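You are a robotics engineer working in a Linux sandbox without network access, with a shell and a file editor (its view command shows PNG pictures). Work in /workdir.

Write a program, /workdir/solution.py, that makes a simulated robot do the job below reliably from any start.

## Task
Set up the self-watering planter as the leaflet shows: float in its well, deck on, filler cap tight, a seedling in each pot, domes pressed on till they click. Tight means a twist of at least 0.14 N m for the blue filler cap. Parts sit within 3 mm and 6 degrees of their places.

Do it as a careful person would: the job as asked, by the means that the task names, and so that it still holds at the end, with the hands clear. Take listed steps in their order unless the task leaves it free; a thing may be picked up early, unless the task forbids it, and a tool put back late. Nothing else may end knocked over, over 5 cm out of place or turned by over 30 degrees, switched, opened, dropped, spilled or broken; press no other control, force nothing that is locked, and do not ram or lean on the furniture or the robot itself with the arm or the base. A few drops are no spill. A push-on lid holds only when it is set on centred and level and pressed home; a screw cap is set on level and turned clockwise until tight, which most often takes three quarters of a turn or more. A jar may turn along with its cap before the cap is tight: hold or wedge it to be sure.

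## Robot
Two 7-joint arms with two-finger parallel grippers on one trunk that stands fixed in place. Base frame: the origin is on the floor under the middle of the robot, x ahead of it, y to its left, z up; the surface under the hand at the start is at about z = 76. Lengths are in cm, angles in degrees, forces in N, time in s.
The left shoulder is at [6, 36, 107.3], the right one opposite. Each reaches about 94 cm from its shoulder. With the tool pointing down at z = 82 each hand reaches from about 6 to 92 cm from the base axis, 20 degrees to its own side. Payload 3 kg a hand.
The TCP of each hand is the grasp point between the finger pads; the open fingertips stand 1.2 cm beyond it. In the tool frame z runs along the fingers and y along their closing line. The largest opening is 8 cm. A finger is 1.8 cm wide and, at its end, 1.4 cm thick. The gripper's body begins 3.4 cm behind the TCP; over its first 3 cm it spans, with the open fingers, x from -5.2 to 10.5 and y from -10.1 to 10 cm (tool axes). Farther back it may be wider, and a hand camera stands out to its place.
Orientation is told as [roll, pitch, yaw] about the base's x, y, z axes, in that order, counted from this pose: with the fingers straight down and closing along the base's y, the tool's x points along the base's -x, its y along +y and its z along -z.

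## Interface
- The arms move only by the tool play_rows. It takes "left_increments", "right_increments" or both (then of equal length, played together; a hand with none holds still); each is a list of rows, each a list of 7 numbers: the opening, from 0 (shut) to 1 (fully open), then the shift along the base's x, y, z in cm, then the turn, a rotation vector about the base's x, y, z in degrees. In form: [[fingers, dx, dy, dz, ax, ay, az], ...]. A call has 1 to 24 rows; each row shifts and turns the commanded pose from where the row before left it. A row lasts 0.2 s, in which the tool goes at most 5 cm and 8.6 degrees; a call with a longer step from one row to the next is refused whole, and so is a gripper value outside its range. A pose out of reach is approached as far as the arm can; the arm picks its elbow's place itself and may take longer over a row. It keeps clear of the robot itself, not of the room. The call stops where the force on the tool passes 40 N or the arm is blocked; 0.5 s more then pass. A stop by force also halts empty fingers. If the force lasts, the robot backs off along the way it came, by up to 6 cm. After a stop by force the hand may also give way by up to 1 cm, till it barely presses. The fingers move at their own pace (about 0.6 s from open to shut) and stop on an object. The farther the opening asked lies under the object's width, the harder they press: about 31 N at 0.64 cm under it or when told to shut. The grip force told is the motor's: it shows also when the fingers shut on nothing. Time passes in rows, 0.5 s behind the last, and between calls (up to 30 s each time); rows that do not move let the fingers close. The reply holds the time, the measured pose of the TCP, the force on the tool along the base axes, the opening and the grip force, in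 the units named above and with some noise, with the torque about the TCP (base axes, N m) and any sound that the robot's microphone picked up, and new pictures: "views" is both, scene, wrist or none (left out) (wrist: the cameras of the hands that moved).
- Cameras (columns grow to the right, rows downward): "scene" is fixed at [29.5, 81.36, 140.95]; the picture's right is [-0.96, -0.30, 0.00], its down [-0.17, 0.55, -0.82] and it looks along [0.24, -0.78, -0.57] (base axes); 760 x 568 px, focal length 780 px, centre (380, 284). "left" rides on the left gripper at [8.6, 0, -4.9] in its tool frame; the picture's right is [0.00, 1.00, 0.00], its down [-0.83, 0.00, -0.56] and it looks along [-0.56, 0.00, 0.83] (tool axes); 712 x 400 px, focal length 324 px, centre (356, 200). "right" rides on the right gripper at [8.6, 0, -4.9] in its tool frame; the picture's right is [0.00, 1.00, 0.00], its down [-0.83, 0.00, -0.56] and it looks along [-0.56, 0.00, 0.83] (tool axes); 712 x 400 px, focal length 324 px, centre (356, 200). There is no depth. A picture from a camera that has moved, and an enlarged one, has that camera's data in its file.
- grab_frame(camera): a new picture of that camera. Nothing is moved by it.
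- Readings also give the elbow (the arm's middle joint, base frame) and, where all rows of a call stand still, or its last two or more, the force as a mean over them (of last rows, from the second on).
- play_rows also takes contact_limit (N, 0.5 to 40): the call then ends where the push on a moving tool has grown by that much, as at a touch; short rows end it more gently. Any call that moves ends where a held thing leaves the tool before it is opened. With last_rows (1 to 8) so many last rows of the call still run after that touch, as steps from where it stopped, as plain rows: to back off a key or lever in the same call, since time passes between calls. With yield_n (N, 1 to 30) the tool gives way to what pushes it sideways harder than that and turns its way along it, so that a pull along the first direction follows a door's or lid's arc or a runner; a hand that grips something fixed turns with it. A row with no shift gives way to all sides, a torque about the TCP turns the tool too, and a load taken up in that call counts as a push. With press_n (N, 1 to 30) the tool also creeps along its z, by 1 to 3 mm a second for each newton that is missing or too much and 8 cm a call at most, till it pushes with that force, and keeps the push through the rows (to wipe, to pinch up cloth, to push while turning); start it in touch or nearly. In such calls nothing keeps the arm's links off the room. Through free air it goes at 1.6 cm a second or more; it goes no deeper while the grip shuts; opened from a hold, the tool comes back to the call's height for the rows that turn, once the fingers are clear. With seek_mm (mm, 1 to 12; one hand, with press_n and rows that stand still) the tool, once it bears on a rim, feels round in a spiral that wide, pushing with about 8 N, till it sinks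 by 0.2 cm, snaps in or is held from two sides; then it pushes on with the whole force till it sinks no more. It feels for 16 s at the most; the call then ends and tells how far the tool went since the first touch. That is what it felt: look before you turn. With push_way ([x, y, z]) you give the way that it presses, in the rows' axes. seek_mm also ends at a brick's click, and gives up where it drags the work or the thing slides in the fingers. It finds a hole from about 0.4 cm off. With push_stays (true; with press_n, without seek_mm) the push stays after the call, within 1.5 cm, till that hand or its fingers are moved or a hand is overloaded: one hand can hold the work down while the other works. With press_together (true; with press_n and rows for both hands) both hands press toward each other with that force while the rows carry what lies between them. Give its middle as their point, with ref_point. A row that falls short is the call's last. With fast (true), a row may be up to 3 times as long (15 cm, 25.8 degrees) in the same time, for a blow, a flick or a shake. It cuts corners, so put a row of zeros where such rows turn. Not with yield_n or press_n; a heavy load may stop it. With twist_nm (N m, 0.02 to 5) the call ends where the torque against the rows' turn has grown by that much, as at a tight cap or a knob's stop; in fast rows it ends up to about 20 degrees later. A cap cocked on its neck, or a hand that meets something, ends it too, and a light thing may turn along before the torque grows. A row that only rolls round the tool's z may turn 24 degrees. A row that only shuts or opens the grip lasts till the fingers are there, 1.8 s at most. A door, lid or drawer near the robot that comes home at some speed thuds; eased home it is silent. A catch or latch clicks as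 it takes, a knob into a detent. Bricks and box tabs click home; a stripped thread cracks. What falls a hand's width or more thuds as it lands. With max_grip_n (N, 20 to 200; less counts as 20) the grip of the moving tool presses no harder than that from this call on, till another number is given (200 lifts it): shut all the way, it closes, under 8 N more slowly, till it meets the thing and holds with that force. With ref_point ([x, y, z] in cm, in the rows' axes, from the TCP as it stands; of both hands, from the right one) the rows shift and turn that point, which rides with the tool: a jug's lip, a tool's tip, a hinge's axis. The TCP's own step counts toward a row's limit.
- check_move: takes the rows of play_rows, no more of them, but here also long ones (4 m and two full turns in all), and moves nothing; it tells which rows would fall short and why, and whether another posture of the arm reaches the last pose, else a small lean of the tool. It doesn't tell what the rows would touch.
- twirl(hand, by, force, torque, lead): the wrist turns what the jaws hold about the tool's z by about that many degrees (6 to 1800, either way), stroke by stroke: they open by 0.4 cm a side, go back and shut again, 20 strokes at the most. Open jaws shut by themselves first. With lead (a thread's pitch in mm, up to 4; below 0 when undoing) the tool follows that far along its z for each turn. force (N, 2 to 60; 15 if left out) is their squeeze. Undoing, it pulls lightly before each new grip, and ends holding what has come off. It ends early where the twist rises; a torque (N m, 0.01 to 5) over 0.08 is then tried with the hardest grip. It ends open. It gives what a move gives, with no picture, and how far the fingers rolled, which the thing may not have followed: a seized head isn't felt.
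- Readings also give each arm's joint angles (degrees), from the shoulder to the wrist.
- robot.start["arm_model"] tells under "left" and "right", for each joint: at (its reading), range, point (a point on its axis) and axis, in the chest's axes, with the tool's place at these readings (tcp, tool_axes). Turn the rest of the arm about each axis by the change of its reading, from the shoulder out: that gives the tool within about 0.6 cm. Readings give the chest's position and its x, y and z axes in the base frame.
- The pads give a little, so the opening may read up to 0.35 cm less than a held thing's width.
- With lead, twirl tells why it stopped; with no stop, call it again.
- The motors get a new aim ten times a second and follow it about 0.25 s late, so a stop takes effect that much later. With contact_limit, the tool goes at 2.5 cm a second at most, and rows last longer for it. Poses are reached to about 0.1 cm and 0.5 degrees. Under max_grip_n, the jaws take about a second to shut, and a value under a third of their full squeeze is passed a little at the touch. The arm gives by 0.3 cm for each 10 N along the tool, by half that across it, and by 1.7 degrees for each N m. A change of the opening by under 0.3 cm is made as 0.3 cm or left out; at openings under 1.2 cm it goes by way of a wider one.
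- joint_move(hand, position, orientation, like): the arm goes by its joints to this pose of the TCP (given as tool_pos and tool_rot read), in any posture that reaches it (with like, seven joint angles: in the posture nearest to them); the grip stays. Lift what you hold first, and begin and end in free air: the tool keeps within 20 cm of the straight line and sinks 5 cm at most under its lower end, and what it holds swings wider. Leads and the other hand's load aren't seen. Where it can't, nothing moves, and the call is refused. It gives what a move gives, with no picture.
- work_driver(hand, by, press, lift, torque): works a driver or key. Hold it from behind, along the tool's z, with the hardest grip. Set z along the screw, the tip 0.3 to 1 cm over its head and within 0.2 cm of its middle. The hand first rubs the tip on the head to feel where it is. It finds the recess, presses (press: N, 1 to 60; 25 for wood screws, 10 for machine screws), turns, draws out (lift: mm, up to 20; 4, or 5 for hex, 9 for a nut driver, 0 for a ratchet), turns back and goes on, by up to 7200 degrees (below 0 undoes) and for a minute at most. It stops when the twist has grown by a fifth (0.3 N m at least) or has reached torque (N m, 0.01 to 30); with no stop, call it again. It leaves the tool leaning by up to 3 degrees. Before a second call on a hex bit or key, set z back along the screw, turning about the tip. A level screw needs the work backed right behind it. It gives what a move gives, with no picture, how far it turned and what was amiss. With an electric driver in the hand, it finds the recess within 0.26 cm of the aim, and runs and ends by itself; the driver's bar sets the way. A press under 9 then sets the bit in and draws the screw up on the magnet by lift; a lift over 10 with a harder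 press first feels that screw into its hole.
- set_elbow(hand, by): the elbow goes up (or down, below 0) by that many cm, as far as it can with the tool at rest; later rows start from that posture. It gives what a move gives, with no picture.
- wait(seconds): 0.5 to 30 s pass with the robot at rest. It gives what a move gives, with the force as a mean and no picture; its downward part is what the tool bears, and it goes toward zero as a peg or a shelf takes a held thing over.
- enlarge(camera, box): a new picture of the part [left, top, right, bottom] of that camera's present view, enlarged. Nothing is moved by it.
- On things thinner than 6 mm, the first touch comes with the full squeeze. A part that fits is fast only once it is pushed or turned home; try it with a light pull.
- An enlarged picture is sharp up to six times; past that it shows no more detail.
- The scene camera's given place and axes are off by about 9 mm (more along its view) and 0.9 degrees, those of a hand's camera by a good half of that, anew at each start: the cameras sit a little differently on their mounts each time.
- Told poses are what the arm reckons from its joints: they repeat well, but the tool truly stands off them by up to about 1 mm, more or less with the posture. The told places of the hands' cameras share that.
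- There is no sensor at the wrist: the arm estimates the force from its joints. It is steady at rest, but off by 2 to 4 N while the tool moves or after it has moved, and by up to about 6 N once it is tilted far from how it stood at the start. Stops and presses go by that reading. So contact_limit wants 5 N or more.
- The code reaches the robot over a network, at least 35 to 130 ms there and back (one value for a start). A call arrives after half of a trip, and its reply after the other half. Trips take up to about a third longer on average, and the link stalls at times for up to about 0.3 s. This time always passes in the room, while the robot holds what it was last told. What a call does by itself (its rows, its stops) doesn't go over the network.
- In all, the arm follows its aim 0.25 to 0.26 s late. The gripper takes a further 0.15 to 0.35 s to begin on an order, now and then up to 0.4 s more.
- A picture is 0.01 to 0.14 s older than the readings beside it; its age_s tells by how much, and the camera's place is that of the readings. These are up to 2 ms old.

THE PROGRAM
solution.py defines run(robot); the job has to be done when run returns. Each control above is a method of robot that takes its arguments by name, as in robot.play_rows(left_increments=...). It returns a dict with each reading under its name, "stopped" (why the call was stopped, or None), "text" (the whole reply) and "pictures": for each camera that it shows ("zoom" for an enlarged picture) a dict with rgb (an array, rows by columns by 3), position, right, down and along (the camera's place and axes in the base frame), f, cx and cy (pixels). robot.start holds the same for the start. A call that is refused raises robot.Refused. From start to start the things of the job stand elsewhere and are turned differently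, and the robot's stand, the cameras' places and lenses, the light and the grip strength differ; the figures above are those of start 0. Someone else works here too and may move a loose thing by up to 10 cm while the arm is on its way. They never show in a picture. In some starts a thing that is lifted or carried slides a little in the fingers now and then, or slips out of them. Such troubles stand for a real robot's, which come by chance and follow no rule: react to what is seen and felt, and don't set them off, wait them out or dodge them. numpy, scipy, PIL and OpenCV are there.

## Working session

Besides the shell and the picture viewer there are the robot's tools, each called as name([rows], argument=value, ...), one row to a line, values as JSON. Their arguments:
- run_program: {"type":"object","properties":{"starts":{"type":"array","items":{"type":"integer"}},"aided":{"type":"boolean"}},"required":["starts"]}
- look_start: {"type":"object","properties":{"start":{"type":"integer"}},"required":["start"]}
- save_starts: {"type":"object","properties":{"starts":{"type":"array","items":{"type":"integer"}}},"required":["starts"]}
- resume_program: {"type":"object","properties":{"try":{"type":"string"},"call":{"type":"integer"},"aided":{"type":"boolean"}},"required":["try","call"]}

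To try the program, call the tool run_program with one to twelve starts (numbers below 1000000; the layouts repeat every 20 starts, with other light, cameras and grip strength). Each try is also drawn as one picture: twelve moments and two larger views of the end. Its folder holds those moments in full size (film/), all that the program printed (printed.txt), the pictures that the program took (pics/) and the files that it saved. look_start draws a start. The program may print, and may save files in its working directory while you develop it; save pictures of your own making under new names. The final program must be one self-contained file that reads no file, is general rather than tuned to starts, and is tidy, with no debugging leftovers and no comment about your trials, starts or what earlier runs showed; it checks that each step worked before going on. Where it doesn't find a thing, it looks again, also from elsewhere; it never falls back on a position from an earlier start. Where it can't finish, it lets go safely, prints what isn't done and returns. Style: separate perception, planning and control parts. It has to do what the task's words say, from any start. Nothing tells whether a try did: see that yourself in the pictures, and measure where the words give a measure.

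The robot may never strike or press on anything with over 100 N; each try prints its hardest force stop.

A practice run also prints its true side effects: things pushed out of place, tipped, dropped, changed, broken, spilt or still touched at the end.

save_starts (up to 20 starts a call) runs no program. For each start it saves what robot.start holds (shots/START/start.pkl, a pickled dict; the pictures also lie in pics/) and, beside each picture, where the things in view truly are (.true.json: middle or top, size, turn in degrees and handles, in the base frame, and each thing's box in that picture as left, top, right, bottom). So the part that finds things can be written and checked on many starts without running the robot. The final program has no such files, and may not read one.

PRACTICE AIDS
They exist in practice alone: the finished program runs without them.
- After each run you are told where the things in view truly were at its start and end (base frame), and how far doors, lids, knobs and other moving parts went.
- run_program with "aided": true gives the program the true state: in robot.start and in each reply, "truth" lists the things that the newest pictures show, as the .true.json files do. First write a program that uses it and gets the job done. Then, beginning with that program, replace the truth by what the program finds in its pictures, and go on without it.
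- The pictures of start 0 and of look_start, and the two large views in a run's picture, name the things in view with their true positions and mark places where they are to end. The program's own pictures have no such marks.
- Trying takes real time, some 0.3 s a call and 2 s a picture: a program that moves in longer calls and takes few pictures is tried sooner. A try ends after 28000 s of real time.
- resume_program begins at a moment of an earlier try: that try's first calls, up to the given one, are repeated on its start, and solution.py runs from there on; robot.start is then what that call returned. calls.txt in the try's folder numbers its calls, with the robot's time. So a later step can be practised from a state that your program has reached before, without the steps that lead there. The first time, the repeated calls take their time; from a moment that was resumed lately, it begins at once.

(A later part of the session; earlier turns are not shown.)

```bash
cd /workdir && cat src/30_world.py; cat dev/brief.sh
```

```text
# ======================================================================================================
# Perception: what is known of the table, kept up to date from new pictures
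# ======================================================================================================

COUNTS = {FLOAT: 1, CAP: 1, POT: 3, PLUG: 3, DOME: 3}
STAND_Z = TABLE_Z + BOARD.THICKNESS - STAND.low[2]


class Seat:
    """Where a part belongs on another (base). They meet by entry above it; turned or pressed, it sinks by travel."""

    # How far aside, high and tilted a seated part may seem: the trough's white walls and a seedling's soil show poorly.
    LEEWAY = {DECK: (0.7, 0.18, 3.2), PLUG: (0.9, 0.7, 10)}

    def __init__(self, shape, base, offset, entry, travel=0.0):
        self.shape, self.base, self.offset, self.entry, self.travel = shape, base, offset, entry, travel

    @property
    def pose(self):
        return self.base.pose @ self.offset

    @property
    def up(self):
        return self.base.pose.axis

    def depth(self, thing):
        return -self.pose.to_local(thing.pose.p)[2]

    def holds(self, thing):
        """Whether the thing sits here."""
        pose = self.pose.along(-np.clip(self.depth(thing), 0, self.travel))
        off = pose.to_local(thing.middle) - self.shape.middle
        angle = angle_between(pose.axis, thing.pose.axis) if self.shape.round else pose.off(thing.pose)[1]
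        limits = self.LEEWAY.get(self.shape, (0.3, 0.3, 5))
        return thing.shape is self.shape and np.all(np.less((norm(off[:2]), abs(off[2]), angle), limits))


class World:
    """The known things, and those of them that belong to the planter by now (fitted)."""

    def __init__(self):
        self.things, self.fitted, self.level = [], [], None
        self.clutter, self.doubted_places = Clutter(), []

    def of(self, *shapes):
        return [thing for thing in self.things if thing.shape in shapes]

    def one(self, shape):
        return self.of(shape)[0]

    def loose(self, *shapes):
        return [thing for thing in self.of(*shapes) if thing not in self.fitted]

    def others(self, *things):
        return [other for other in self.things if other not in things and other.shape is not BOARD]

    def missing(self):
        return [shape for shape, count in COUNTS.items() if len(self.of(shape)) < count]

    def ground(self, without=None):
        bearers = self.of(BOARD, STAND, TROUGH, DECK) + [thing for thing in self.fitted if thing.shape.round]
        return Ground([thing for thing in bearers if thing is not without])

    def stands_firm(self, trough):
        """Whether the trough is level, and borne wherever something will be pressed onto it."""
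        under = Ground(self.of(BOARD)).under(trough.pose.to_world(rectangle(12.5, 1.6, 0)[0]))
        return trough.pose.tilt < 2 and np.ptp(under) < 0.3

    def is_on_planter(self, thing):
        return np.all(abs(self.one(TROUGH).pose.to_local(thing.middle)[:2]) < TROUGH.HALF)

    def seats(self, shape):
        trough, deck = self.one(TROUGH), self.one(DECK)
        pots = [pot for pot in self.of(POT) if pot in self.fitted]
        pots.sort(key=lambda pot: deck.pose.to_local(pot.pose.p)[0])
        places = {FLOAT: [(trough, TROUGH.WELL_X, 0.8, 2.6)],
                  DECK: [(trough, 0, 5.3, 1.1)],
                  CAP: [(deck, DECK.NECK_X, 1.55, 0.57, 0.6)],
                  POT: [(deck, x, -2.5, 3.0) for x in DECK.HOLES_X],
                  PLUG: [(pot, 0, 0.4, 3.6) for pot in pots],
                  DOME: [(pot, 0, 4.1, 2.9, 0.1) for pot in pots]}
        return [Seat(shape, base, Pose([x, 0, z]), *lengths) for base, x, z, *lengths in places[shape]]

    def search(self, thing, views):
        return Search(thing.shape, views, self.ground(thing), self.others(thing))

    def shift(self, thing, pose):
        """Gives the thing a new pose; the whole planter goes along with a part of it."""
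        before = thing.pose
        thing.move_to(pose)
        if thing in self.fitted:
            motion = (thing.pose @ before.inverse()).rigid()
            for other in self.fitted:
                if other is not thing:
                    other.pose = motion @ other.pose

    def find_large(self, board, views, close_views):
        """Finds deck, trough and leaflet around the board, and calibrates the cameras on the first two."""
        clear = clearest_views(views, board.middle, [], 6)
        deck = Search(DECK, clear, Ground(height=STAND_Z)).long_thing(board.middle, 24)
        calibrate([deck], views + close_views, [])
        trough = Search(TROUGH, clear, Ground([board])).long_thing(board.middle, 24, (0.3, 4))
        if min(deck.score, trough.score) < 0.3 or calibrate([deck, trough], views + close_views, [deck, trough]) < 0.6:
            raise Trouble("the trough and the deck don't show clearly")
        board = Search(BOARD, views, Ground(), [deck, trough]).long_thing(board.middle, 2)
        leaflet = Search(LEAFLET, views[::2], Ground(), [deck, trough]).long_thing(board.middle, 36)
        self.things, self.fitted = [board, deck, trough] + [leaflet] * (leaflet.score > 0.25), [trough]
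        self.level = trough.pose.p[2]

    def is_new(self, thing, sighted=()):
        """Whether the round thing is another than the known ones of its kind, and than those just sighted."""
        others = (*sighted, *self.of(thing.shape))
        return all(norm(thing.middle - other.middle) > 1.4 * thing.shape.radius for other in others)

    def sightings(self, shape, views, centre, half):
        """What may be missing parts of that kind around the centre; the likeliest come first."""
        wanted, others, ground, found = COUNTS[shape] - len(self.of(shape)), self.others(), self.ground(), []
        for spot in Search(shape, views, ground, others).spots(centre[:2] - half, centre[:2] + half, wanted + 4):
            clear = clearest_views(views, spot, others, 5)
            if clear and sum(thing.score > 0.65 for thing in found) < wanted:
                found.append(Search(shape, clear, ground, others).round_thing(spot))
                found.sort(key=lambda thing: -thing.score)
                found = [thing for i, thing in enumerate(found) if self.is_new(thing, found[:i])]
        return [thing for thing in found if thing.score > 0.25]

    def accept(self, thing):
        """Takes a sighting for a missing part, if it is good enough."""
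        if thing.shape in self.missing() and thing.score > LIKELY and self.is_new(thing):
            self.things.append(thing)

    def find_again(self, thing, views):
        """Finds the planter, or the loose deck, within a hand's width of where it was."""
        others = [other for other in self.loose(DECK, *COUNTS) if other is not thing]
        if thing in self.fitted:
            thing = self.one(TROUGH)
            search = Search(Assembly(self.fitted), views, Ground(self.of(BOARD)), others)
            found = search.long_thing(thing.middle, 14, (0.3, 4))
        else:
            on_stand = Search(DECK, views, Ground(height=STAND_Z), others).long_thing(thing.middle, 14, (0.3, 4))
            found = self.search(thing, views).fallen_thing(thing.middle, 14, on_stand)
        if found.certainty < LIKELY:
            raise Lost(thing, f"the {thing.name} is not to be found")
        self.shift(thing, found.pose)
        if thing in self.fitted and abs(thing.pose.p[2] - self.level) > 0.3:
            self.level = thing.pose.p[2]

    def refit(self, thing, views):
        """Brings the place of a thing up to date."""
        search, standing = self.search(thing, views), thing.pose.tilt < 1.5 or thing in self.fitted
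        found = search.near(thing.pose, 0.03 if standing else 5, height=0.08 if standing else 0.2)
        if thing in self.loose(*COUNTS) and found.match < (0.68 if standing else 0.6):
            other = search.round_thing(thing.middle)
            if other.match > found.match + 0.08 and other.score > found.score:
                found = other
        if found.certainty < LIKELY or angle_between(found.pose.axis, thing.pose.axis) > 25:
            raise Lost(thing, f"the {thing.name} is no longer as it was seen")
        self.shift(thing, found.pose)

    def refit_planter(self, views):
        """Brings the planter's place up to date. It slides about, but keeps its height and its tilt."""
        trough = self.one(TROUGH)
        search = Search(Assembly(self.fitted), views, None, self.others(*self.fitted))
        found = search.near(trough.pose.at_height(self.level), 0.03, height=0.02)
        if found.match < 0.45:
            raise Lost(trough, "the planter is no longer where it was seen")
        self.shift(trough, found.pose)

    def refit_base(self, base, view):
        """Corrects the planter's place from a close picture of that part of it."""
        found = self.search(base, [view]).fitted(Belief(base.pose, (0.1, 0.1, 0.01), (0.03, 0.03, 0.05)), 0.2)
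        if found.match > 0.4:
            self.shift(base, found.pose)

    def seen_in(self, seat, thing, views):
        """Whether the pictures show the thing in that seat; if so, it belongs to the planter from now on."""
        def best(shift, tilt, reach):
            starts = [seat.pose.along(-depth) for depth in np.arange(0, seat.travel + 0.1, 0.3)]
            fits = [search.fitted(Belief(start, shift, tilt), reach) for start in starts]
            return max(fits, key=lambda fit: fit.match)

        search = self.search(thing, views)
        seated, free = best(0.05, 0.3, 0.2), best(0.5, 5, 0.6)
        found = free if free.match > seated.match + 0.12 else seated
        shows = seated.certainty > (0.35 if thing.shape in (FLOAT, PLUG) else LIKELY) or free.score > SURE
        if not (shows and seat.holds(found)):
            return False
        self.admit(thing, seat, seat.depth(found))
        return True

    def admit(self, thing, seat, depth):
        thing.pose = seat.pose.along(-np.clip(depth, 0, seat.travel))
        self.things += [thing] * (thing not in self.things)
        self.fitted += [thing] * (thing not in self.fitted)

    def deck_came_off(self, views):
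        """Whether the deck, which nothing holds in place as long as it is bare, has left its ledges."""
        deck = self.one(DECK)
        if self.fitted[-1] is not deck or self.seen_in(self.seats(DECK)[0], deck, views):
            return False
        self.fitted.remove(deck)
        return True

    def find_seated(self, shape, views):
        """Looks whether a missing part sits in one of its seats."""
        for seat in self.seats(shape):
            if seat.base in self.fitted and shape in self.missing() and not any(map(seat.holds, self.of(shape))):
                self.seen_in(seat, Thing(shape, seat.pose), views)

    def check_neighbours(self, view, but):
        """Sees that the loose parts that the picture should show plainly are there. Each place is doubted but once."""
        for thing in self.loose(*COUNTS):
            plain = view.scale(thing.middle) > 9 and view.shows(thing.skin, self.others(thing)).mean() > 0.9
            if plain and thing is not but and all(norm(thing.middle - place) > 1 for place in self.doubted_places):
                if self.search(thing, [view]).near(thing.pose, 2, 0.6).certainty < 0.35:
                    self.doubted_places.append(thing.middle)
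                    raise Lost(thing, f"a {thing.name} is no longer where it was seen")


#!/bin/bash
# brief trace: troubles, stops, plans
for r in "$@"; do echo "#### $r"; grep -E '!!|take |leant|REFUSED|Traceback|stopped in row|unwound|found again|parts |False|twirl|heard|fell|short' /workdir/runs/$r/trace.txt | grep -v "changed by as much" | sed -e "s/'push_way': \[[^]]*\]//" -e "s/{'hand': '[a-z]*', 'by': 360, 'force': 25, 'torque': 0.25, 'lead': 3}//" | cut -c1-${W:-170}; done
```

```bash
cd /workdir && grep -n -B12 -A8 '!!' runs/035_start84/trace.txt | cut -c1-230 | head -120
```

```text
6-  112 102   parts float [([62.7, -29.8, 79.9], 0.76, 0)] doubt
7-  112 102   parts dome [([76.1, -30.4, 78.3], 0.86, 0), ([75.9, -12.5, 78.4], 0.86, 0), ([49.7, -27.3, 78.9], 0.85, 18), ([65.6, -9.3, 81.1], 0.33, 79)] doubt
8-  112 102 == stand the trough firmly
9-  112 102 take left trough w0.95 cost 1.8 [49.2  0.8 82.5] y-90 l[ 0. -0.] -> [55.5  0.7 77.1] tilt 0>0
10-  148 106   refit trough 1 s0.73 m0.81 n3 [52.45  0.68 80.06] t0  err[ 0.05 -0.02  0.06] tilt 0.1/0 yaw-0.3
11-  153 109   refit trough 1 s0.66 m0.76 n3 [52.43  0.98 80.04] t0  err[0.03 0.28 0.04] tilt 0.1/0 yaw-0.3
12-  153 109   refit trough 2 s0.76 m0.84 n2 [52.44  0.68 80.04] t0  err[ 0.04 -0.02  0.04] tilt 0.1/0 yaw-0.3
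13-  166 119   held trough m0.55 slid [ 0.   -0.01  0.  ] [-0.01 -0.    0.08]  err[0.06 0.01 0.02] tilt 0.2/0 yaw-0.3
14-  172 123   lowered left 0.08 off [-0.01  0.05  0.08] F [ 0.4  0.3 -1.6] op 0.89 dq 4
15-  176 126   refit trough 1 s0.72 m0.81 n2 [55.44  1.36 80.05] t0  err[0.04 0.56 0.05] tilt 0.2/0 yaw-0.3
16-  176 126 == put the float in its well
17-  176 126 take right float w0.8 cost 7.7 [ 62.7 -29.7  82.6] y90 l[-20.  -0.] -> [55.5 11.8 78. ] tilt 0>0
18:  187 132 !! To put the float in its well: the float is no longer as it was seen.
19-  201 142   seen_in float False [(0.0, 0.0, [0.0, 0.0, 0.0], 0.0), (0.0, 0.0, [0.0, 0.0, 0.0], 0.0)]
20-  201 142   parts float [([62.7, -29.8, 79.9], 0.7, 0)] doubt
21-  222 155   accept parts float True s0.73 [ 62.69 -29.84  79.9 ]  err[0.09 0.06 0.  ] tilt 0.0/0
22-  222 155 take right float w0.8 cost 7.7 [ 62.7 -29.7  82.6] y90 l[-20.  -0.] -> [55.5 11.8 78. ] tilt 0>0
23-  227 159   refit float 1 s0.46 m0.45 n11 [ 62.68 -29.8   79.89] t0  err[ 0.08  0.1  -0.01] tilt 0.0/0
24-  232 162   refit float 1 s0.68 m0.69 n9 [ 62.68 -29.85  79.88] t0  err[ 0.08  0.05 -0.02] tilt 0.0/0
25-  232 162   refit float 2 s0.62 m0.69 n1 [ 62.68 -29.82  79.86] t0  err[ 0.08  0.08 -0.04] tilt 0.0/0
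26-  247 172   held float m0.60 slid [-0.02  0.   -0.02] [-0.03 -0.   -0.01]  err[ 0.01  0.07 -0.05] tilt 0.5/1
27-  247 173   planter ['0.83', '0.63']  err[0.06 0.07 0.05] tilt 0.2/0 yaw-0.3
28-  247 173   base trough ['0.77'] [55.45  0.87 80.05]  err[0.05 0.07 0.05] tilt 0.2/0 yaw-0.3
29-  256 177   lowered left -0.02 off [-0.02  0.03 -0.02] F [-0.2 -0.2 -0.4] op 0.75 dq 4
30-  260 180   planter ['0.83']  err[0.07 0.03 0.05] tilt 0.2/0 yaw-0.3
31-  260 180   seen_in float True [(0.61, 0.55, [0.01, 0.03, 0.0], 0.1), (0.65, 0.6, [-0.08, 0.04, 0.27], 0.4)]
32-  260 180 == put the deck on
33-  260 180 take left deck w2.2 cost 10.0 [67.4 -0.8 79.7] y0 l[ 0. -0.] -> [55.5  0.8 82.5] tilt 0>0
34-  269 186   refit deck 1 s0.81 m0.83 n2 [67.32  0.04 79.44] t0  err[0.02 0.04 0.14] tilt 0.2/0 yaw0.0
35-  274 189   refit deck 1 s0.78 m0.84 n1 [67.32  0.02 79.45] t0  err[0.02 0.02 0.15] tilt 0.2/0 yaw0.1
36-  274 189   refit deck 2 s0.84 m0.85 n1 [67.32  0.03 79.45] t0  err[0.02 0.03 0.15] tilt 0.2/0 yaw0.1
37-  290 198    play_rows {} stopped in row 21 (left hand): the held thing left the tool; the commanded pose is now the measured one [58.64, 1.06, 91.18] [-0.3, -0.1, 0.4]
38:  291 199 !! To put the deck on: the deck slipped out of the fingers.
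39-  314 216   found again deck s0.85 m0.83 n153 [68.17  0.29 80.9 ] 134  err[ 0.07 -0.01  0.1 ] tilt 19.4/19 yaw-0.1
40-  314 216 take left deck w2.2 cost 11.0 [67.4  0.8 80.6] y43 l[14.  5.] -> [55.5  0.8 82.5] tilt 19>0
41-  337 220   refit deck 1 s0.82 m0.85 n1 [68.13  0.28 80.91] t19  err[ 0.03 -0.02  0.11] tilt 19.4/19 yaw0.0
42-  341 223   refit deck 1 s0.72 m0.79 n2 [68.13  0.26 80.9 ] t19  err[ 0.03 -0.04  0.1 ] tilt 19.4/19 yaw0.1
43-  341 223   refit deck 2 s0.82 m0.85 n1 [68.13  0.27 80.9 ] t19  err[ 0.03 -0.03  0.1 ] tilt 19.4/19 yaw0.0
44-  356 233   held deck m0.57 slid [ 0.07 -0.04  1.37] [-0.01  7.67  0.32]  err[ 0.57 -0.07 -1.22] tilt 7.7/5 yaw-0.6
45-  356 234   planter ['0.80']  err[0.01 0.03 0.05] tilt 0.2/0 yaw-0.3
46-  356 234   base trough ['0.80'] [55.42  0.84 80.05]  err[0.02 0.04 0.05] tilt 0.2/0 yaw-0.3
47-  358 237   held deck m0.85 slid [-1.17 -0.    0.42] [-0.01  4.67  0.28]  err[ 1.92 -0.14 -0.95] tilt 4.7/13 yaw-0.8
48-  358 238   planter ['0.83']  err[0.05 0.05 0.06] tilt 0.2/0 yaw-0.3
49-  358 238   base trough ['0.82'] [55.45  0.85 80.06]  err[0.05 0.05 0.06] tilt 0.1/0 yaw-0.2
50-  359 241   held deck m0.84 slid [-0.01 -0.   -0.02] [-0.    0.04  0.04]  err[ 1.94 -0.11 -0.82] tilt 0.3/18 yaw-0.3
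51-  359 242   planter ['0.74', '0.75']  err[0.05 0.05 0.06] tilt 0.1/0 yaw-0.3
52-  359 242   base trough ['0.77'] [55.45  0.85 80.06]  err[0.05 0.05 0.06] tilt 0.1/0 yaw-0.3
53-  367 246    play_rows {'contact_limit': 6.0} stopped in row 14 (left hand): the force on the tool changed by as much as was asked [53.48, 1.74, 84.06] [-1.0, -0.1, 0.7]
54-  368 247   lowered left 0.18 off [-0.04  0.06  0.18] F [-1.1 -0.5  0.4] op 2.24 dq 4
55-  372 250   seen_in deck False [(0.22, 0.29, [0.02, -0.05, -0.06], 0.3), (0.22, 0.28, [0.14, 0.57, 0.21], 2.4)]
56:  372 250 !! To put the deck on: the deck does not sit as it should.
57-  390 263   found again deck s0.81 m0.82 n31 [53.51  0.99 84.34] 90  err[ 0.11 -0.01  0.04] tilt 10.0/10 yaw0.3
58-  390 263 take left deck w2.2 cost 4.4 [53.6  1.8 83.8] y0 l[  0. -10.] -> [55.4  0.8 82.5] tilt 10>0
59-  397 267   refit deck 1 s0.81 m0.83 n2 [53.44  0.99 84.35] t10  err[ 0.04 -0.01  0.05] tilt 10.4/10 yaw0.3
60-  402 270   refit deck 1 s0.77 m0.82 n1 [53.47  1.   84.37] t10  err[ 0.07 -0.    0.07] tilt 10.4/10 yaw0.2
61-  402 270   refit deck 2 s0.83 m0.84 n2 [53.46  0.99 84.36] t10  err[ 0.06 -0.01  0.06] tilt 10.3/10 yaw0.3
62-  414 280   held deck m0.72 slid [ 0.01 -0.02 -0.  ] [-0.04  0.02 -0.05]  err[-0.03 -0.05  0.07] tilt 0.1/0 yaw-0.3
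63-  414 281   planter ['0.86']  err[0.08 0.02 0.06] tilt 0.1/0 yaw-0.2
64-  414 281   base trough ['0.87'] [55.49  0.83 80.06]  err[0.09 0.03 0.06] tilt 0.1/0 yaw-0.2
--
81-  498 334   refit filler cap 1 s0.75 m0.72 n2 [55.52 11.17 84.8 ] t0  err[-0.08 -0.03  0.2 ] tilt 0.1/0
82-  498 334   refit filler cap 2 s0.82 m0.79 n1 [55.55 11.17 84.82] t0  err[-0.05 -0.03  0.22] tilt 0.1/0
83-  526 340    twirl {'hand': 'left', 'by': 360, 'force': 25, 'torque': 0.25, 'lead': 3} fingers rolled: 360.0 / strokes: 3 [55.56, 11.11, 85.07] [0.5, 0.4, 0.9]
84-  564 341    twirl {'hand': 'left', 'by': 360, 'force': 25, 'torque': 0.25, 'lead': 3} fingers rolled: 319.0 / strokes: 4 / stopped: the twist at the wrist rose to the torque asked for [55.59, 11.13, 84.86] [-0.5, -0.3, -0.1]
85-  570 346   planter ['0.86']  err[0.06 0.03 0.05] tilt 0.2/0 yaw-0.2
86-  570 346   seen_in filler cap True [(0.75, 0.71, [0.03, 0.0, -0.55], 0.2), (0.77, 0.74, [0.14, -0.06, -0.42], 2.4)]
87-  570 346 == put pot 1 in
88-  570 346 take left pot w4.7 cost 3.5 [68.8 26.2 81.6] y-0 l[ 0. -0.] -> [55.5 -8.  79.9] tilt 0>0
89-  580 352   refit pot 1 s0.80 m0.80 n1 [68.78 26.27 79.17] t0  err[ 0.08 -0.03  0.07] tilt 0.0/0
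90-  585 355   refit pot 1 s0.77 m0.79 n1 [68.77 26.27 79.19] t0  err[ 0.07 -0.03  0.09] tilt 0.0/0
91-  585 355   refit pot 2 s0.83 m0.84 n1 [68.77 26.27 79.19] t0  err[ 0.07 -0.03  0.09] tilt 0.0/0
92-  596 364    play_rows {} stopped in row 5 (left hand): the held thing left the tool; the commanded pose is now the measured one [68.7, 26.06, 92.35] [0.3, 0.3, 0.7]
93:  598 365 !! To put pot 1 in: the pot slipped out of the fingers.
94-  607 374   seen_in pot False [(0.19, 0.26, [0.0, 0.08, -0.01], 0.7), (0.22, 0.32, [0.45, -0.04, 0.02], 4.7)]
95-  607 374   seen_in pot False [(0.16, 0.21, [-0.01, 0.04, 0.03], 0.2), (0.2, 0.28, [0.63, 0.56, 0.34], 5.6)]
96-  607 374   seen_in pot False [(0.15, 0.2, [-0.07, 0.07, 0.03], 0.2), (0.19, 0.26, [-0.31, 0.5, 0.21], 6.7)]
97-  607 374   parts pot [([68.9, 26.3, 79.1], 0.84, 0)] doubt
98-  625 387   accept parts pot True s0.86 [68.88 26.25 79.13]  err[ 0.08 -0.05  0.03] tilt 0.0/0
99-  625 387 take left pot w4.7 cost 3.5 [68.9 26.3 81.6] y-0 l[0. 0.] -> [55.5 -8.  79.9] tilt 0>0
100-  632 391   refit pot 1 s0.79 m0.80 n1 [68.85 26.26 79.18] t0  err[ 0.05 -0.04  0.08] tilt 0.0/0
101-  637 394   refit pot 1 s0.76 m0.78 n1 [68.85 26.24 79.2 ] t0  err[ 0.05 -0.06  0.1 ] tilt 0.0/0
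--
219- 1138 722   planter ['0.75', '0.75']  err[0.14 0.07 0.05] tilt 0.1/0 yaw-0.3
220- 1138 722   base pot ['0.75'] [55.65  4.97 81.95]  err[0.05 0.07 0.05] tilt 0.1/0
221- 1148 726   lowered left 0.06 off [0.02 0.02 0.06] F [-1.   0.   0.5] op 4.54 dq 10
222- 1152 729   planter ['0.78']  err[0.1  0.1  0.04] tilt 0.1/0 yaw-0.2
223- 1152 729   seen_in dome True [(0.83, 0.83, [-0.0, -0.06, -0.01], 0.1), (0.83, 0.83, [-0.0, -0.1, -0.1], 0.3)]
224- 1160 735    play_rows {'contact_limit': 6.0} stopped in row 10 (right hand): the force on the tool changed by as much as was asked [55.73, 4.98, 89.94] [-0.6, 0.3, 1.3]
225- 1166 738    play_rows {'press_n': 20} heard: snap [55.75, 4.99, 89.83] [-4.8, -4.1, 19.3]
226- 1168 740 == look it all over
227- 1179 748   planter ['0.75', '0.74']  err[0.11 0.03 0.05] tilt 0.1/0 yaw-0.3
228- 1179 748   over [(0.82, 0.81), (0.81, 0.8), (0.76, 0.75)]
229- 1179 748 == clear the left hand
230- 1184 750 == clear the right hand
231: 1184 750 !! The planter is set up.
```

```bash
cd /workdir && for r in 113 119; do echo "### $r"; grep -n -B8 -A5 '!!' runs/035_start$r/trace.txt | cut -c1-330 ; done
```

```text
### 113
79-  463 283 take right pot w4.7 cost 10.2 [45.8 15.8 78.5] y7 l[  2. -19.] -> [40.  14.4 76.5] tilt 79>16
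80-  480 291   refit pot 1 s0.78 m0.81 n1 [47.3  15.99 77.97] t79  err[-0.   -0.01 -0.03] tilt 78.8/79
81-  485 294   refit pot 1 s0.77 m0.83 n1 [47.31 16.02 77.93] t78  err[ 0.01  0.02 -0.07] tilt 77.9/79
82-  485 294   refit pot 2 s0.82 m0.87 n1 [47.3  16.01 77.96] t79  err[ 0.    0.01 -0.04] tilt 78.7/79
83-  499 304   held pot m0.72 slid [ 0.02 -0.    0.03] [-0. -0. -0.]  err[-0.04  0.05 -0.06] tilt 16.0/16
84-  503 306   lowered left 0.05 off [-0.01 -0.04  0.05] F [ 0.6 -0.1  0.1] op 4.62 dq 5
85-  507 308    play_rows {} right hand out of reach, approached as far as the arm can: row 7 (row 7: the arm is stretched; short by 0.7 cm and 0.0 degrees) [42.27, 16.73, 84.21] [0.0, -2.0, -0.6]
86-  508 309    play_rows {} right hand out of reach, approached as far as the arm can: row 1 (row 1: the arm is stretched; short by 1.1 cm and 0.0 degrees) [42.29, 16.7, 84.39] [-0.6, -1.2, -0.6]
87:  508 309 !! To put pot 3 in: the right arm did not get where it should: it fell short.
88-  508 310    check_move {} right hand would fall short: row 1 (row 1: the arm is stretched; short by 8.9 cm and 0.0 degrees; no clear posture reaches the last pose from here; it does with the tool turned by [22.0, -21.0, 0.0] degrees about the base axes) None None
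89-  508 310 take right pot w4.7 cost 4.3 [39.2 13.5 80.8] y1 l[ 12. -11.] -> [ 55.4 -15.8  79.9] tilt 16>0
90-  514 314   refit pot 1 s0.82 m0.82 n5 [40.11 14.48 77.98] t0  err[ 0.01 -0.02 -0.02] tilt 0.0/0
91-  519 317   refit pot 1 s0.78 m0.78 n1 [40.11 14.46 77.97] t0  err[ 0.01 -0.04 -0.03] tilt 0.0/0
92-  519 317   refit pot 2 s0.84 m0.84 n1 [40.11 14.47 77.97] t0  err[ 0.01 -0.03 -0.03] tilt 0.0/0
--
176-  896 548   unwound right [-13. -40. -17. 153. -12.  67. -21.]
177-  905 554    play_rows {'contact_limit': 6.0} stopped in row 10 (right hand): the force on the tool changed by as much as was asked [55.44, -15.92, 89.95] [-1.2, -1.7, 0.8]
178-  910 557    play_rows {'press_n': 20} heard: snap [55.52, -15.87, 89.82] [-5.5, -3.0, 19.0]
179-  913 559 == look it all over
180-  918 565   planter ['0.76']  err[-0.02  0.03 -0.04] tilt 0.2/0 yaw0.3
181-  918 565   over [(0.81, 0.8), (0.75, 0.74), (0.78, 0.76)]
182-  918 565 == clear the left hand
183-  918 565 == clear the right hand
184:  922 567 !! The planter is set up.
### 119
30-  223 155 == screw the filler cap tight
31-  223 155 take right filler cap w3.3 cost 16.4 [85.2 -2.8 77.7] y180 l[ -0. -30.] -> [65.3 13.7 83.9] tilt 0>0
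32-  232 159   unwound left [-12. -40. -18. 152. -12.  67. -21.]
33-  240 164   refit filler cap 1 s0.75 m0.72 n2 [85.31 -2.91 76.78] t0  err[ 0.01 -0.01  0.08] tilt 0.0/0
34-  243 166    play_rows {'contact_limit': 8} right hand out of reach, approached as far as the arm can: row 5 (row 5: joint 1, 2 at its end (1 is at the shoulder); short by 0.5 cm and 0.0 degrees) [81.61, -2.93, 83.75] [-2.8, 0.0, -0.1]
35-  243 167   refit filler cap 1 s0.78 m0.75 n1 [85.31 -2.92 76.83] t0  err[ 0.01 -0.02  0.13] tilt 0.0/0
36-  243 167   refit filler cap 2 s0.85 m0.83 n1 [85.31 -2.92 76.84] t0  err[ 0.01 -0.02  0.14] tilt 0.0/0
37-  244 168    play_rows {} right hand out of reach, approached as far as the arm can: row 2 (row 2: joint 1, 2 at its end (1 is at the shoulder); short by 1.3 cm and 0.0 degrees) [81.76, -3.08, 83.33] [-2.4, -0.7, 0.7]
38:  244 168 !! To screw the filler cap tight: the right arm did not get where it should: it fell short.
39-  244 168 take right filler cap w3.3 cost 24.1 [85.2 -3.  77.8] y195 l[  8. -29.] -> [65.3 13.7 83.9] tilt 0>0
40-  256 172   unwound right [ -6. -42. -23. 153. -16.  67. -18.]
41-  264 177   refit filler cap 1 s0.74 m0.71 n1 [85.33 -2.9  76.87] t0  err[0.03 0.   0.17] tilt 0.0/0
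42:  269 180 !! To screw the filler cap tight: the filler cap is no longer as it was seen.
43-  286 187   unwound right [ -6. -41. -23. 152. -16.  68. -17.]
44-  293 193   seen_in filler cap False [(0.12, 0.15, [-0.02, 0.02, -0.63], 0.0), (0.24, 0.35, [-0.25, 0.33, -0.78], 2.9)]
45-  293 193   parts filler cap [([89.0, -7.4, 76.7], 0.83, 0)] doubt
46-  309 205   accept parts filler cap True s0.81 [88.94 -7.38 76.77]  err[0.04 0.02 0.07] tilt 0.0/0
47-  309 205 take right dome w4.75 cost 7.9 [ 86.8 -12.3  78.6] y15 l[  5. -19.] -> [ 53.7 -24.   76. ] tilt 0>0
--
194-  990 607   seen_in dome True [(0.4, 0.71, [-0.02, -0.02, 0.0], 0.3), (0.4, 0.71, [-0.02, -0.05, -0.02], 0.9)]
195-  998 613    play_rows {'contact_limit': 6.0} stopped in row 10 (right hand): the force on the tool changed by as much as was asked [64.94, 7.48, 89.98] [-0.7, -1.4, 2.7]
196- 1003 616    play_rows {'press_n': 20} heard: snap [64.96, 7.53, 89.83] [-3.4, -5.3, 19.8]
197- 1006 618 == look it all over
198- 1017 626   planter ['0.68', '0.68', '0.52', '0.68', '0.48', '0.68', '0.68', '0.68', '0.68', '0.68', '0.54']  err[-0.01  0.08 -0.01] tilt 0.4/0 yaw-0.1
199- 1017 626   over [(0.74, 0.71), (0.8, 0.79), (0.81, 0.79), (0.78, 0.76), (0.78, 0.77), (0.78, 0.76)]
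200- 1017 626 == clear the left hand
201- 1023 628 == clear the right hand
202: 1023 628 !! The planter is set up.
```

```bash
cd /workdir && cat src/22_fit.py src/24_search.py
```

```text
# ======================================================================================================
# Perception: exact places, by fitting the models' edges to the pictures
# ======================================================================================================

class Belief:
    """Where a thing is expected before it is measured: spreads in cm and degrees along the given axes."""

    def __init__(self, pose, shift=1.0, tilt=10.0, axes=np.eye(3)):
        self.pose = pose
        self.weights = np.kron(np.eye(2), axes.T) / np.r_[np.ones(3) * shift, np.ones(3) * tilt][:, None]

    def error(self, pose):
        return np.r_[pose.p - self.pose.p, turn_vector(pose.R @ self.pose.R.T)]


class Fit:
    """Moves things, and cameras on their mounts, till the things' edges lie on those in the pictures."""

    VIEW_SPREAD = 0.04

    def __init__(self, things, views, others=(), beliefs=None, cameras=(), shifts=None):
        self.things, self.views, self.others, self.cameras = list(things), views, others, list(cameras)
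        self.beliefs = beliefs or [Belief(thing.pose) for thing in things]
        self.shifts = np.zeros((len(views), 3)) if shifts is None else np.array(shifts)
        self.first_shift = 6 * (len(self.things) + len(self.cameras))

    def run(self, *reaches):
        for reach in reaches:
            self.step(reach)
        return self

    def measurements(self, reach):
        """Edge offsets in pixels, their slopes by all unknowns, and how far they were sought."""
        for (i, thing), (j, view) in itertools.product(enumerate(self.things), enumerate(self.views)):
            points, _, normals = view.outline(thing, self.others)
            if len(points) < 5:
                continue
            eye, sought = view.eye, max(reach * view.scale(thing.middle), 1.5)
            seen = eye.to_local(points + self.shifts[j])
            offsets, found = view.edges_near(view.pixels(seen), normals, sought)
            slope = view.f / seen[:, 2:] * np.c_[normals, -np.sum(normals * seen[:, :2], axis=1) / seen[:, 2]]
            by_place = slope @ eye.R.T
            J = np.zeros((len(points), self.first_shift + self.shifts.size))
            J[:, 6 * i:6 * i + 6] = np.c_[by_place, np.radians(np.cross(points - thing.pose.p, by_place))]
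            J[:, self.first_shift + 3 * j:][:, :3] = by_place
            if view.camera in self.cameras:
                k = 6 * (len(self.things) + self.cameras.index(view.camera))
                J[:, k:k + 6] = -np.c_[slope, np.radians(np.cross(seen, slope))]
            yield offsets[found], J[found], np.full(found.sum(), sought)

    def step(self, reach):
        found = list(self.measurements(reach))
        if not found:
            return
        offsets, J, sought = (np.concatenate(part) for part in zip(*found))
        beliefs = self.beliefs + [Belief(Pose(), 0.7, 0.7)] * len(self.cameras)
        poses = [thing.pose for thing in self.things] + [camera.mount for camera in self.cameras]
        stiffness = block_diag(*(b.weights.T @ b.weights for b in beliefs),
                               np.eye(self.shifts.size) / self.VIEW_SPREAD ** 2)
        error = np.concatenate([b.error(pose) for b, pose in zip(beliefs, poses)] + [self.shifts.ravel()])
        change = np.zeros(J.shape[1])
        for _ in range(4):
            weights = 1 / ((0.3 * sought) ** 2 + (offsets - J @ change) ** 2)
            weighted = J.T * weights
            change = np.linalg.solve(weighted @ J + stiffness, weighted @ offsets - stiffness @ error)
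        changes = change[:self.first_shift].reshape(-1, 6)
        for thing, by in zip(self.things, changes):
            thing.pose = Pose(thing.pose.p + by[:3], turn(by[3:]) @ thing.pose.R)
        for camera, by in zip(self.cameras, changes[len(self.things):]):
            camera.mount = camera.mount @ Pose(by[:3], turn(by[3:]))
        self.shifts += change[self.first_shift:].reshape(-1, 3)

    def support(self, within=0.06):
        """The share of the edge points in view that have an edge of the picture right beside them."""
        hits = total = 0
        for thing, (view, shift) in itertools.product(self.things, zip(self.views, self.shifts)):
            points, _, normals = view.outline(thing, self.others)
            if len(points):
                near = max(within * view.scale(thing.middle), 0.8)
                offsets, found = view.edges_near(view.project(points + shift), normals, 2 * near)
                hits, total = hits + np.sum(found & (abs(offsets) < near)), total + len(points)
        return hits / (total + 10)


# ======================================================================================================
# Perception: finding things, by trying the ways in which they can rest
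# ======================================================================================================

TABLE_Z, PAD = 76.0, 0.3
SURE, LIKELY = 0.72, 0.46


def axis_rotations(step):
    """Rotations that point a round thing's axis in all directions, about that many degrees apart."""
    rotations = []
    for tilt in np.linspace(0, 180, int(round(180 / step)) + 1):
        for way in np.linspace(0, 360, max(1, int(round(360 / step * np.sin(np.radians(tilt))))), endpoint=False):
            rotations.append(tilted(tilt, way))
    return rotations


def yawed(yaws, roll=0.0):
    return list(turn(np.outer(yaws, EZ)) @ turn(roll * EX))


def best_of(things):
    return max(things, key=lambda thing: thing.score)


class Ground:
    """The height of the table, or of the given things on it, all over the place of work."""

    CELL, LOW, HIGH = 0.25, np.array([10.0, -80.0]), np.array([120.0, 80.0])

    def __init__(self, things=(), height=TABLE_Z):
        self.heights = np.full(((self.HIGH - self.LOW) / self.CELL).astype(int), height, np.float32)
        for thing in things:
            shape = thing.shape
            inside = grid(*(np.linspace(a + 0.05, b - 0.05, int((b - a) / 0.2) + 1)
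                            for a, b in zip(shape.low, shape.high)))
            points = thing.pose.to_world(inside[shape.distance(inside) < 0.05])
            np.maximum.at(self.heights, self.cells(points), points[:, 2] + 0.05)

    def cells(self, points):
        index = ((points[..., :2] - self.LOW) / self.CELL).astype(int).clip(0, np.array(self.heights.shape) - 1)
        return index[..., 0], index[..., 1]

    def under(self, points):
        return self.heights[self.cells(points)]

    def rest(self, shape, R, spots):
        """The origins of the shape, so turned, when it is let down with its middle over each spot."""
        skin = (shape.skin - shape.middle) @ R.T
        skin = skin[skin[:, 2] < skin[:, 2].min() + 2.5]
        skin = skin[::len(skin) // 60 + 1]
        z = (self.under(spots[:, None] + 0.93 * skin[:, :2]) - skin[:, 2]).max(axis=1)
        return np.c_[spots, z] - R @ shape.middle


class Search:
    """Looks for one kind of thing in some pictures."""

    def __init__(self, shape, views, ground, others=()):
        self.shape, self.views, self.ground, self.others = shape, views, ground, list(others)

    def scores(self, R, places, tolerance, others=()):
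        """Colour and edge scores, from 0 to 1, of the shape at each place."""
        thing = Thing(self.shape, Pose(places[len(places) // 2], R))
        shifts = places - thing.pose.p
        likeness, shown = sum(view.colour_scores(thing, shifts, tolerance) for view in self.views).swapaxes(0, 1)
        colour = np.prod(0.05 + 0.95 * likeness / (shown + 0.1), axis=0)
        if tolerance > 1:
            return colour, colour
        met, tried = zip(*(view.edge_scores(thing, shifts, tolerance, others) for view in self.views))
        return colour, sum(met) / (sum(tried) + 15)

    def scan(self, rotations, centre, half, tolerance):
        """The best resting pose for each rotation, near that centre, with its score; the best come first."""
        spots = grid(span(half, tolerance), span(half, tolerance)) + centre[:2]
        found = []
        for R in rotations:
            places = self.ground.rest(self.shape, R, spots)
            colour, edges = self.scores(R, places, tolerance)
            score = colour ** 0.3 * edges ** 0.7
            found.append((score.max(), Pose(places[score.argmax()], R)))
        return sorted(found, key=lambda entry: -entry[0])

    def fitted(self, belief, reach=0.45):
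        """The thing, fitted to the edges from that belief, with its match and score from 0 to 1."""
        thing = Thing(self.shape, belief.pose)
        near = [other for other in self.others if other.distance(thing.middle) < 12 + norm(self.shape.high)]
        fit = Fit([thing], self.views, near, [belief]).run(*np.geomspace(reach, 0.12, 4))
        colour, edges = self.scores(thing.pose.R, thing.pose.p[None], 0.15, near)
        thing.match = float(np.sqrt(edges[0] * fit.support()))
        thing.score = float(colour[0] ** 0.2 * thing.match ** 0.8)
        return thing

    def polish(self, pose, tilt, height=0.2):
        return self.fitted(Belief(pose, (1, 1, height), (tilt, tilt, 10)))

    def near(self, pose, tilt, half=0.9, height=0.08):
        """The thing close to that pose, at about the same height. Long edges are easily taken for their neighbours."""
        def likeliest(poses):
            return max((self.polish(Pose([*start.p[:2], pose.p[2]], pose.R), tilt, height) for start in poses),
                       key=lambda thing: thing.certainty + thing.match - 0.08 * norm(thing.pose.p - pose.p))

        shifts = grid(span(half, 0.15), span(half, 0.15), (0,))
        colour, edges = self.scores(pose.R, pose.p + shifts, 0.15, self.others)
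        starts = {len(shifts) // 2, edges.argmax(), np.argmax(colour ** 0.2 * edges ** 0.8)}
        found = likeliest(pose.shifted(shifts[i]) for i in sorted(starts))
        if found.match < SURE and not self.shape.round:
            found = likeliest(found.pose @ Pose(by) for by in grid(span(0.3, 0.3), span(0.3, 0.3), (0,)))
        return found

    def nudged(self, poses, shifts, tolerance):
        """Of those poses, each under each of the shifts, the one that meets the pictures best."""
        found = []
        for pose in poses:
            colour, edges = self.scores(pose.R, pose.p + shifts, tolerance, self.others)
            score = colour ** 0.2 * edges ** 0.8
            found.append((score.max(), pose.shifted(shifts[score.argmax()])))
        return max(found, key=lambda entry: entry[0])[1]

    def held(self, pose, tool):
        """The thing between the fingers: as expected, or slid and turned about their closing line.

        One picture tells depth poorly, so the thing counts as unmoved unless it shows beside its place.
        """
        def fitted(start, shift, turned, axes=tool.R):
            return self.fitted(Belief(start, shift, (0.1, turned, 0.1 if self.shape.round else 2), axes))

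        sight = tool.to_local(pose.to_world(self.shape.middle)) - tool.to_local(self.views[0].eye.p)
        axes = tool.R @ turn(np.degrees(np.arctan2(sight[0], sight[2])) * EY)
        thing = fitted(pose, (0.1, 0.05, 0.004), 0.1, axes) if self.shape.round else fitted(pose, 0.1, 0.1)
        slid, turned = fitted(pose, (0.15, 0.05, 0.1), 0.1), fitted(pose, (0.15, 0.05, 0.1), 4.0)
        if abs((thing.pose.p - pose.p) @ axes[:, 0]) > 0.2 or slid.match > thing.match + 0.1:
            thing = slid
        if turned.match > slid.match + 0.04 and angle_between(turned.pose.axis, pose.axis) > 2.5:
            thing = turned
        if thing.match < 0.75:
            pivot = tool.along(PAD)
            poses = [pivot @ Pose(R=turn(by * EY)) @ pivot.inverse() @ pose for by in span(40, 4)]
            start = self.nudged(poses, grid(span(1.4, 0.2), (0,), span(1.4, 0.2)) @ tool.R.T, 0.2)
            far = fitted(start, (0.15, 0.05, 0.1), 4.0)
            if far.match > max(thing.match + 0.08, slid.match + 0.08, 0.55):
                return far
        return thing

    def best(self, poses, *tilts):
        return best_of(self.polish(pose, tilt) for pose in poses for tilt in tilts)

    def long_thing(self, centre, half, tilts=(0.3,), roll=0.0):
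        """The best place for a long thing, level but for that roll about its length, anywhere near that centre."""
        quarters, rotations = centre[:2] + half / 2 * grid((-1, 1), (-1, 1)), yawed(np.arange(0, 360, 10), roll)
        found = [entry for quarter in quarters for entry in self.scan(rotations, quarter, half / 2, 2.0)[:4]]
        for count, yaws, reach, tolerance in ((16, span(7.5, 2.5), 2.4, 0.6), (4, span(2, 1), 0.9, 0.3)):
            found = [self.scan(yawed(pose.yaw + yaws, roll), pose.to_world(self.shape.middle), reach, tolerance)[0]
                     for _, pose in found[:count]]
            found.sort(key=lambda entry: -entry[0])
        pose = self.best([pose for _, pose in found[:3]], *tilts).pose
        variants = [Pose(R=turn(180 * EZ)), Pose(), Pose(0.45 * EY), Pose(-0.45 * EY)]
        R = yawed([pose.yaw], roll)[0]
        resting = Pose(self.ground.rest(self.shape, R, pose.to_world(self.shape.middle)[None, :2])[0], R)
        return self.best([start @ variant for start in (pose, resting) for variant in variants], max(tilts))

    def fallen_thing(self, centre, half, found):
        """A long thing that may have fallen, and lean or lie upside down; found is the best guess so far."""
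        for roll in sorted(span(80, 20), key=abs):
            if roll == 0 or found.certainty < 0.6:
                found = best_of([found, self.long_thing(centre, half, (10,) if roll else (0.3, 4), roll)])
        for _ in range(3):
            if found.score < SURE:
                jolts = [Pose(z * EZ, turn([roll, pitch, 0]))
                         for roll, pitch, z in grid((-10, 0, 10), (-5, 0, 5), (-0.5, 0.5))]
                found = best_of([found, *(self.fitted(Belief(found.pose @ jolt)) for jolt in jolts)])
        upturned = self.polish(found.pose @ Pose(0.5 * EZ, turn(180 * EX)), 4)
        return upturned if upturned.score > found.score + 0.09 else found

    def round_thing(self, centre, half=2.4, again=True):
        """The best pose for a round part near that centre: standing, or else in any way that it can lie."""
        standing = self.polish(self.scan([np.eye(3)], centre, half, 0.3)[0][1], 4)
        if standing.pose.tilt < 6:
            foot = self.ground.rest(self.shape, np.eye(3), standing.middle[None, :2])[0]
            upright = self.polish(Pose(foot), 0.03, 0.08)
            standing = upright if upright.score > standing.score - 0.06 else standing
        if standing.score > SURE and standing.pose.tilt < 1:
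            return standing
        lying = self.best([pose for _, pose in self.scan(axis_rotations(18)[1:], centre, half, 0.4)[:5]], 12)
        lying = best_of([lying, self.polish(lying.pose @ Pose(self.shape.height * EZ, turn(180 * EX)), 12)])
        thing = lying if lying.score > standing.score + (0.02 if lying.pose.tilt > 7 else 0.08) else standing
        if again and thing.score > 0.3 and abs(thing.middle - centre)[:2].max() > half - 0.5:
            return best_of([thing, self.round_thing(thing.middle, half, False)])
        return thing

    def spots(self, low, high, count):
        """The places where the shape's own colours gather in all pictures, the clearest first."""
        xy = grid(np.arange(low[0], high[0], 0.8), np.arange(low[1], high[1], 0.8))
        points = np.vstack([np.c_[xy, self.ground.under(xy) + z] for z in np.linspace(0.9, self.shape.height - 0.9, 3)])
        name = self.shape.patches[0][0]
        white = [other for other in self.others if other.shape in (TROUGH, LEAFLET) and name == "white line"]
        total, seen = np.zeros(len(points)), np.zeros(len(points))
        for view in self.views:
            level = 1 + int(view.f > 500)
            clear = view.clear_of(view.fingers + white, level)
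            scale = view.f * max(-view.eye.axis[2], 0.5) / max(view.eye.p[2] - TABLE_Z - 2, 10)
            blur = max(0.6 * self.shape.radius * scale / 2 ** level, 1)
            here, around = (cv2.GaussianBlur(view.colour(name, level, scale) * clear, (0, 0), n * blur) for n in (1, 3))
            votes = (here - around).clip(0) * (1 - around) ** 4
            row, column, inside = view.cells(points, np.zeros((1, 3)), level)
            inside &= clear[row, column]
            total += (np.log(votes[row, column] + 0.02) * inside)[0]
            seen += inside[0]
        votes = np.exp((total + np.log(0.02)) / (seen + 1))
        for other in self.others:
            votes[other.distance(points) < (1.5 if other.shape is LEAFLET else 0.3)] = 0
        found = []
        while len(found) < count and votes.max() > 0.03:
            found.append(points[votes.argmax()])
            votes[norm((points - found[-1])[:, :2]) < 3.2] = 0
        return found


def calibrate(things, views, others):
    """Finds how the cameras sit on their mounts, from things that many of their pictures show."""
    def aligned(view, half):
        shifts = grid(span(half, 0.2), span(half, 0.2), span(half, 0.6)) @ view.eye.R.T
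        return shifts[np.argmax(sum(view.edge_scores(thing, shifts, 0.2, others, 200)[0] for thing in things))]

    views = [view for view in views if sum(len(view.outline(thing, others)[0]) for thing in things) > 130 * len(things)]
    beliefs = [Belief(thing.pose, (0.5, 0.5, 0.15), (0.5, 0.5, 3)) for thing in things]
    fit = Fit(things, views, others, beliefs, {view.camera for view in views})
    for half in (1.3, 0.6):
        fit.shifts = np.array([aligned(view, half) for view in views]).reshape(-1, 3)
        fit.run(0.3)
    return fit.run(0.25, 0.2, 0.15, 0.1, 0.1).support()


def clearest_views(views, point, others, count):
    """Those of the pictures that show the surroundings of that point best."""
    around = point + grid((-1.5, 1.5), (-1.5, 1.5), (0, 1.5))
    merits = [view.shows(around, others).mean() ** 2 * min(view.scale(point), 30) ** 0.5 for view in views]
    return [views[i] for i in np.argsort(merits)[::-1][:count] if merits[i] > 0.5]
```

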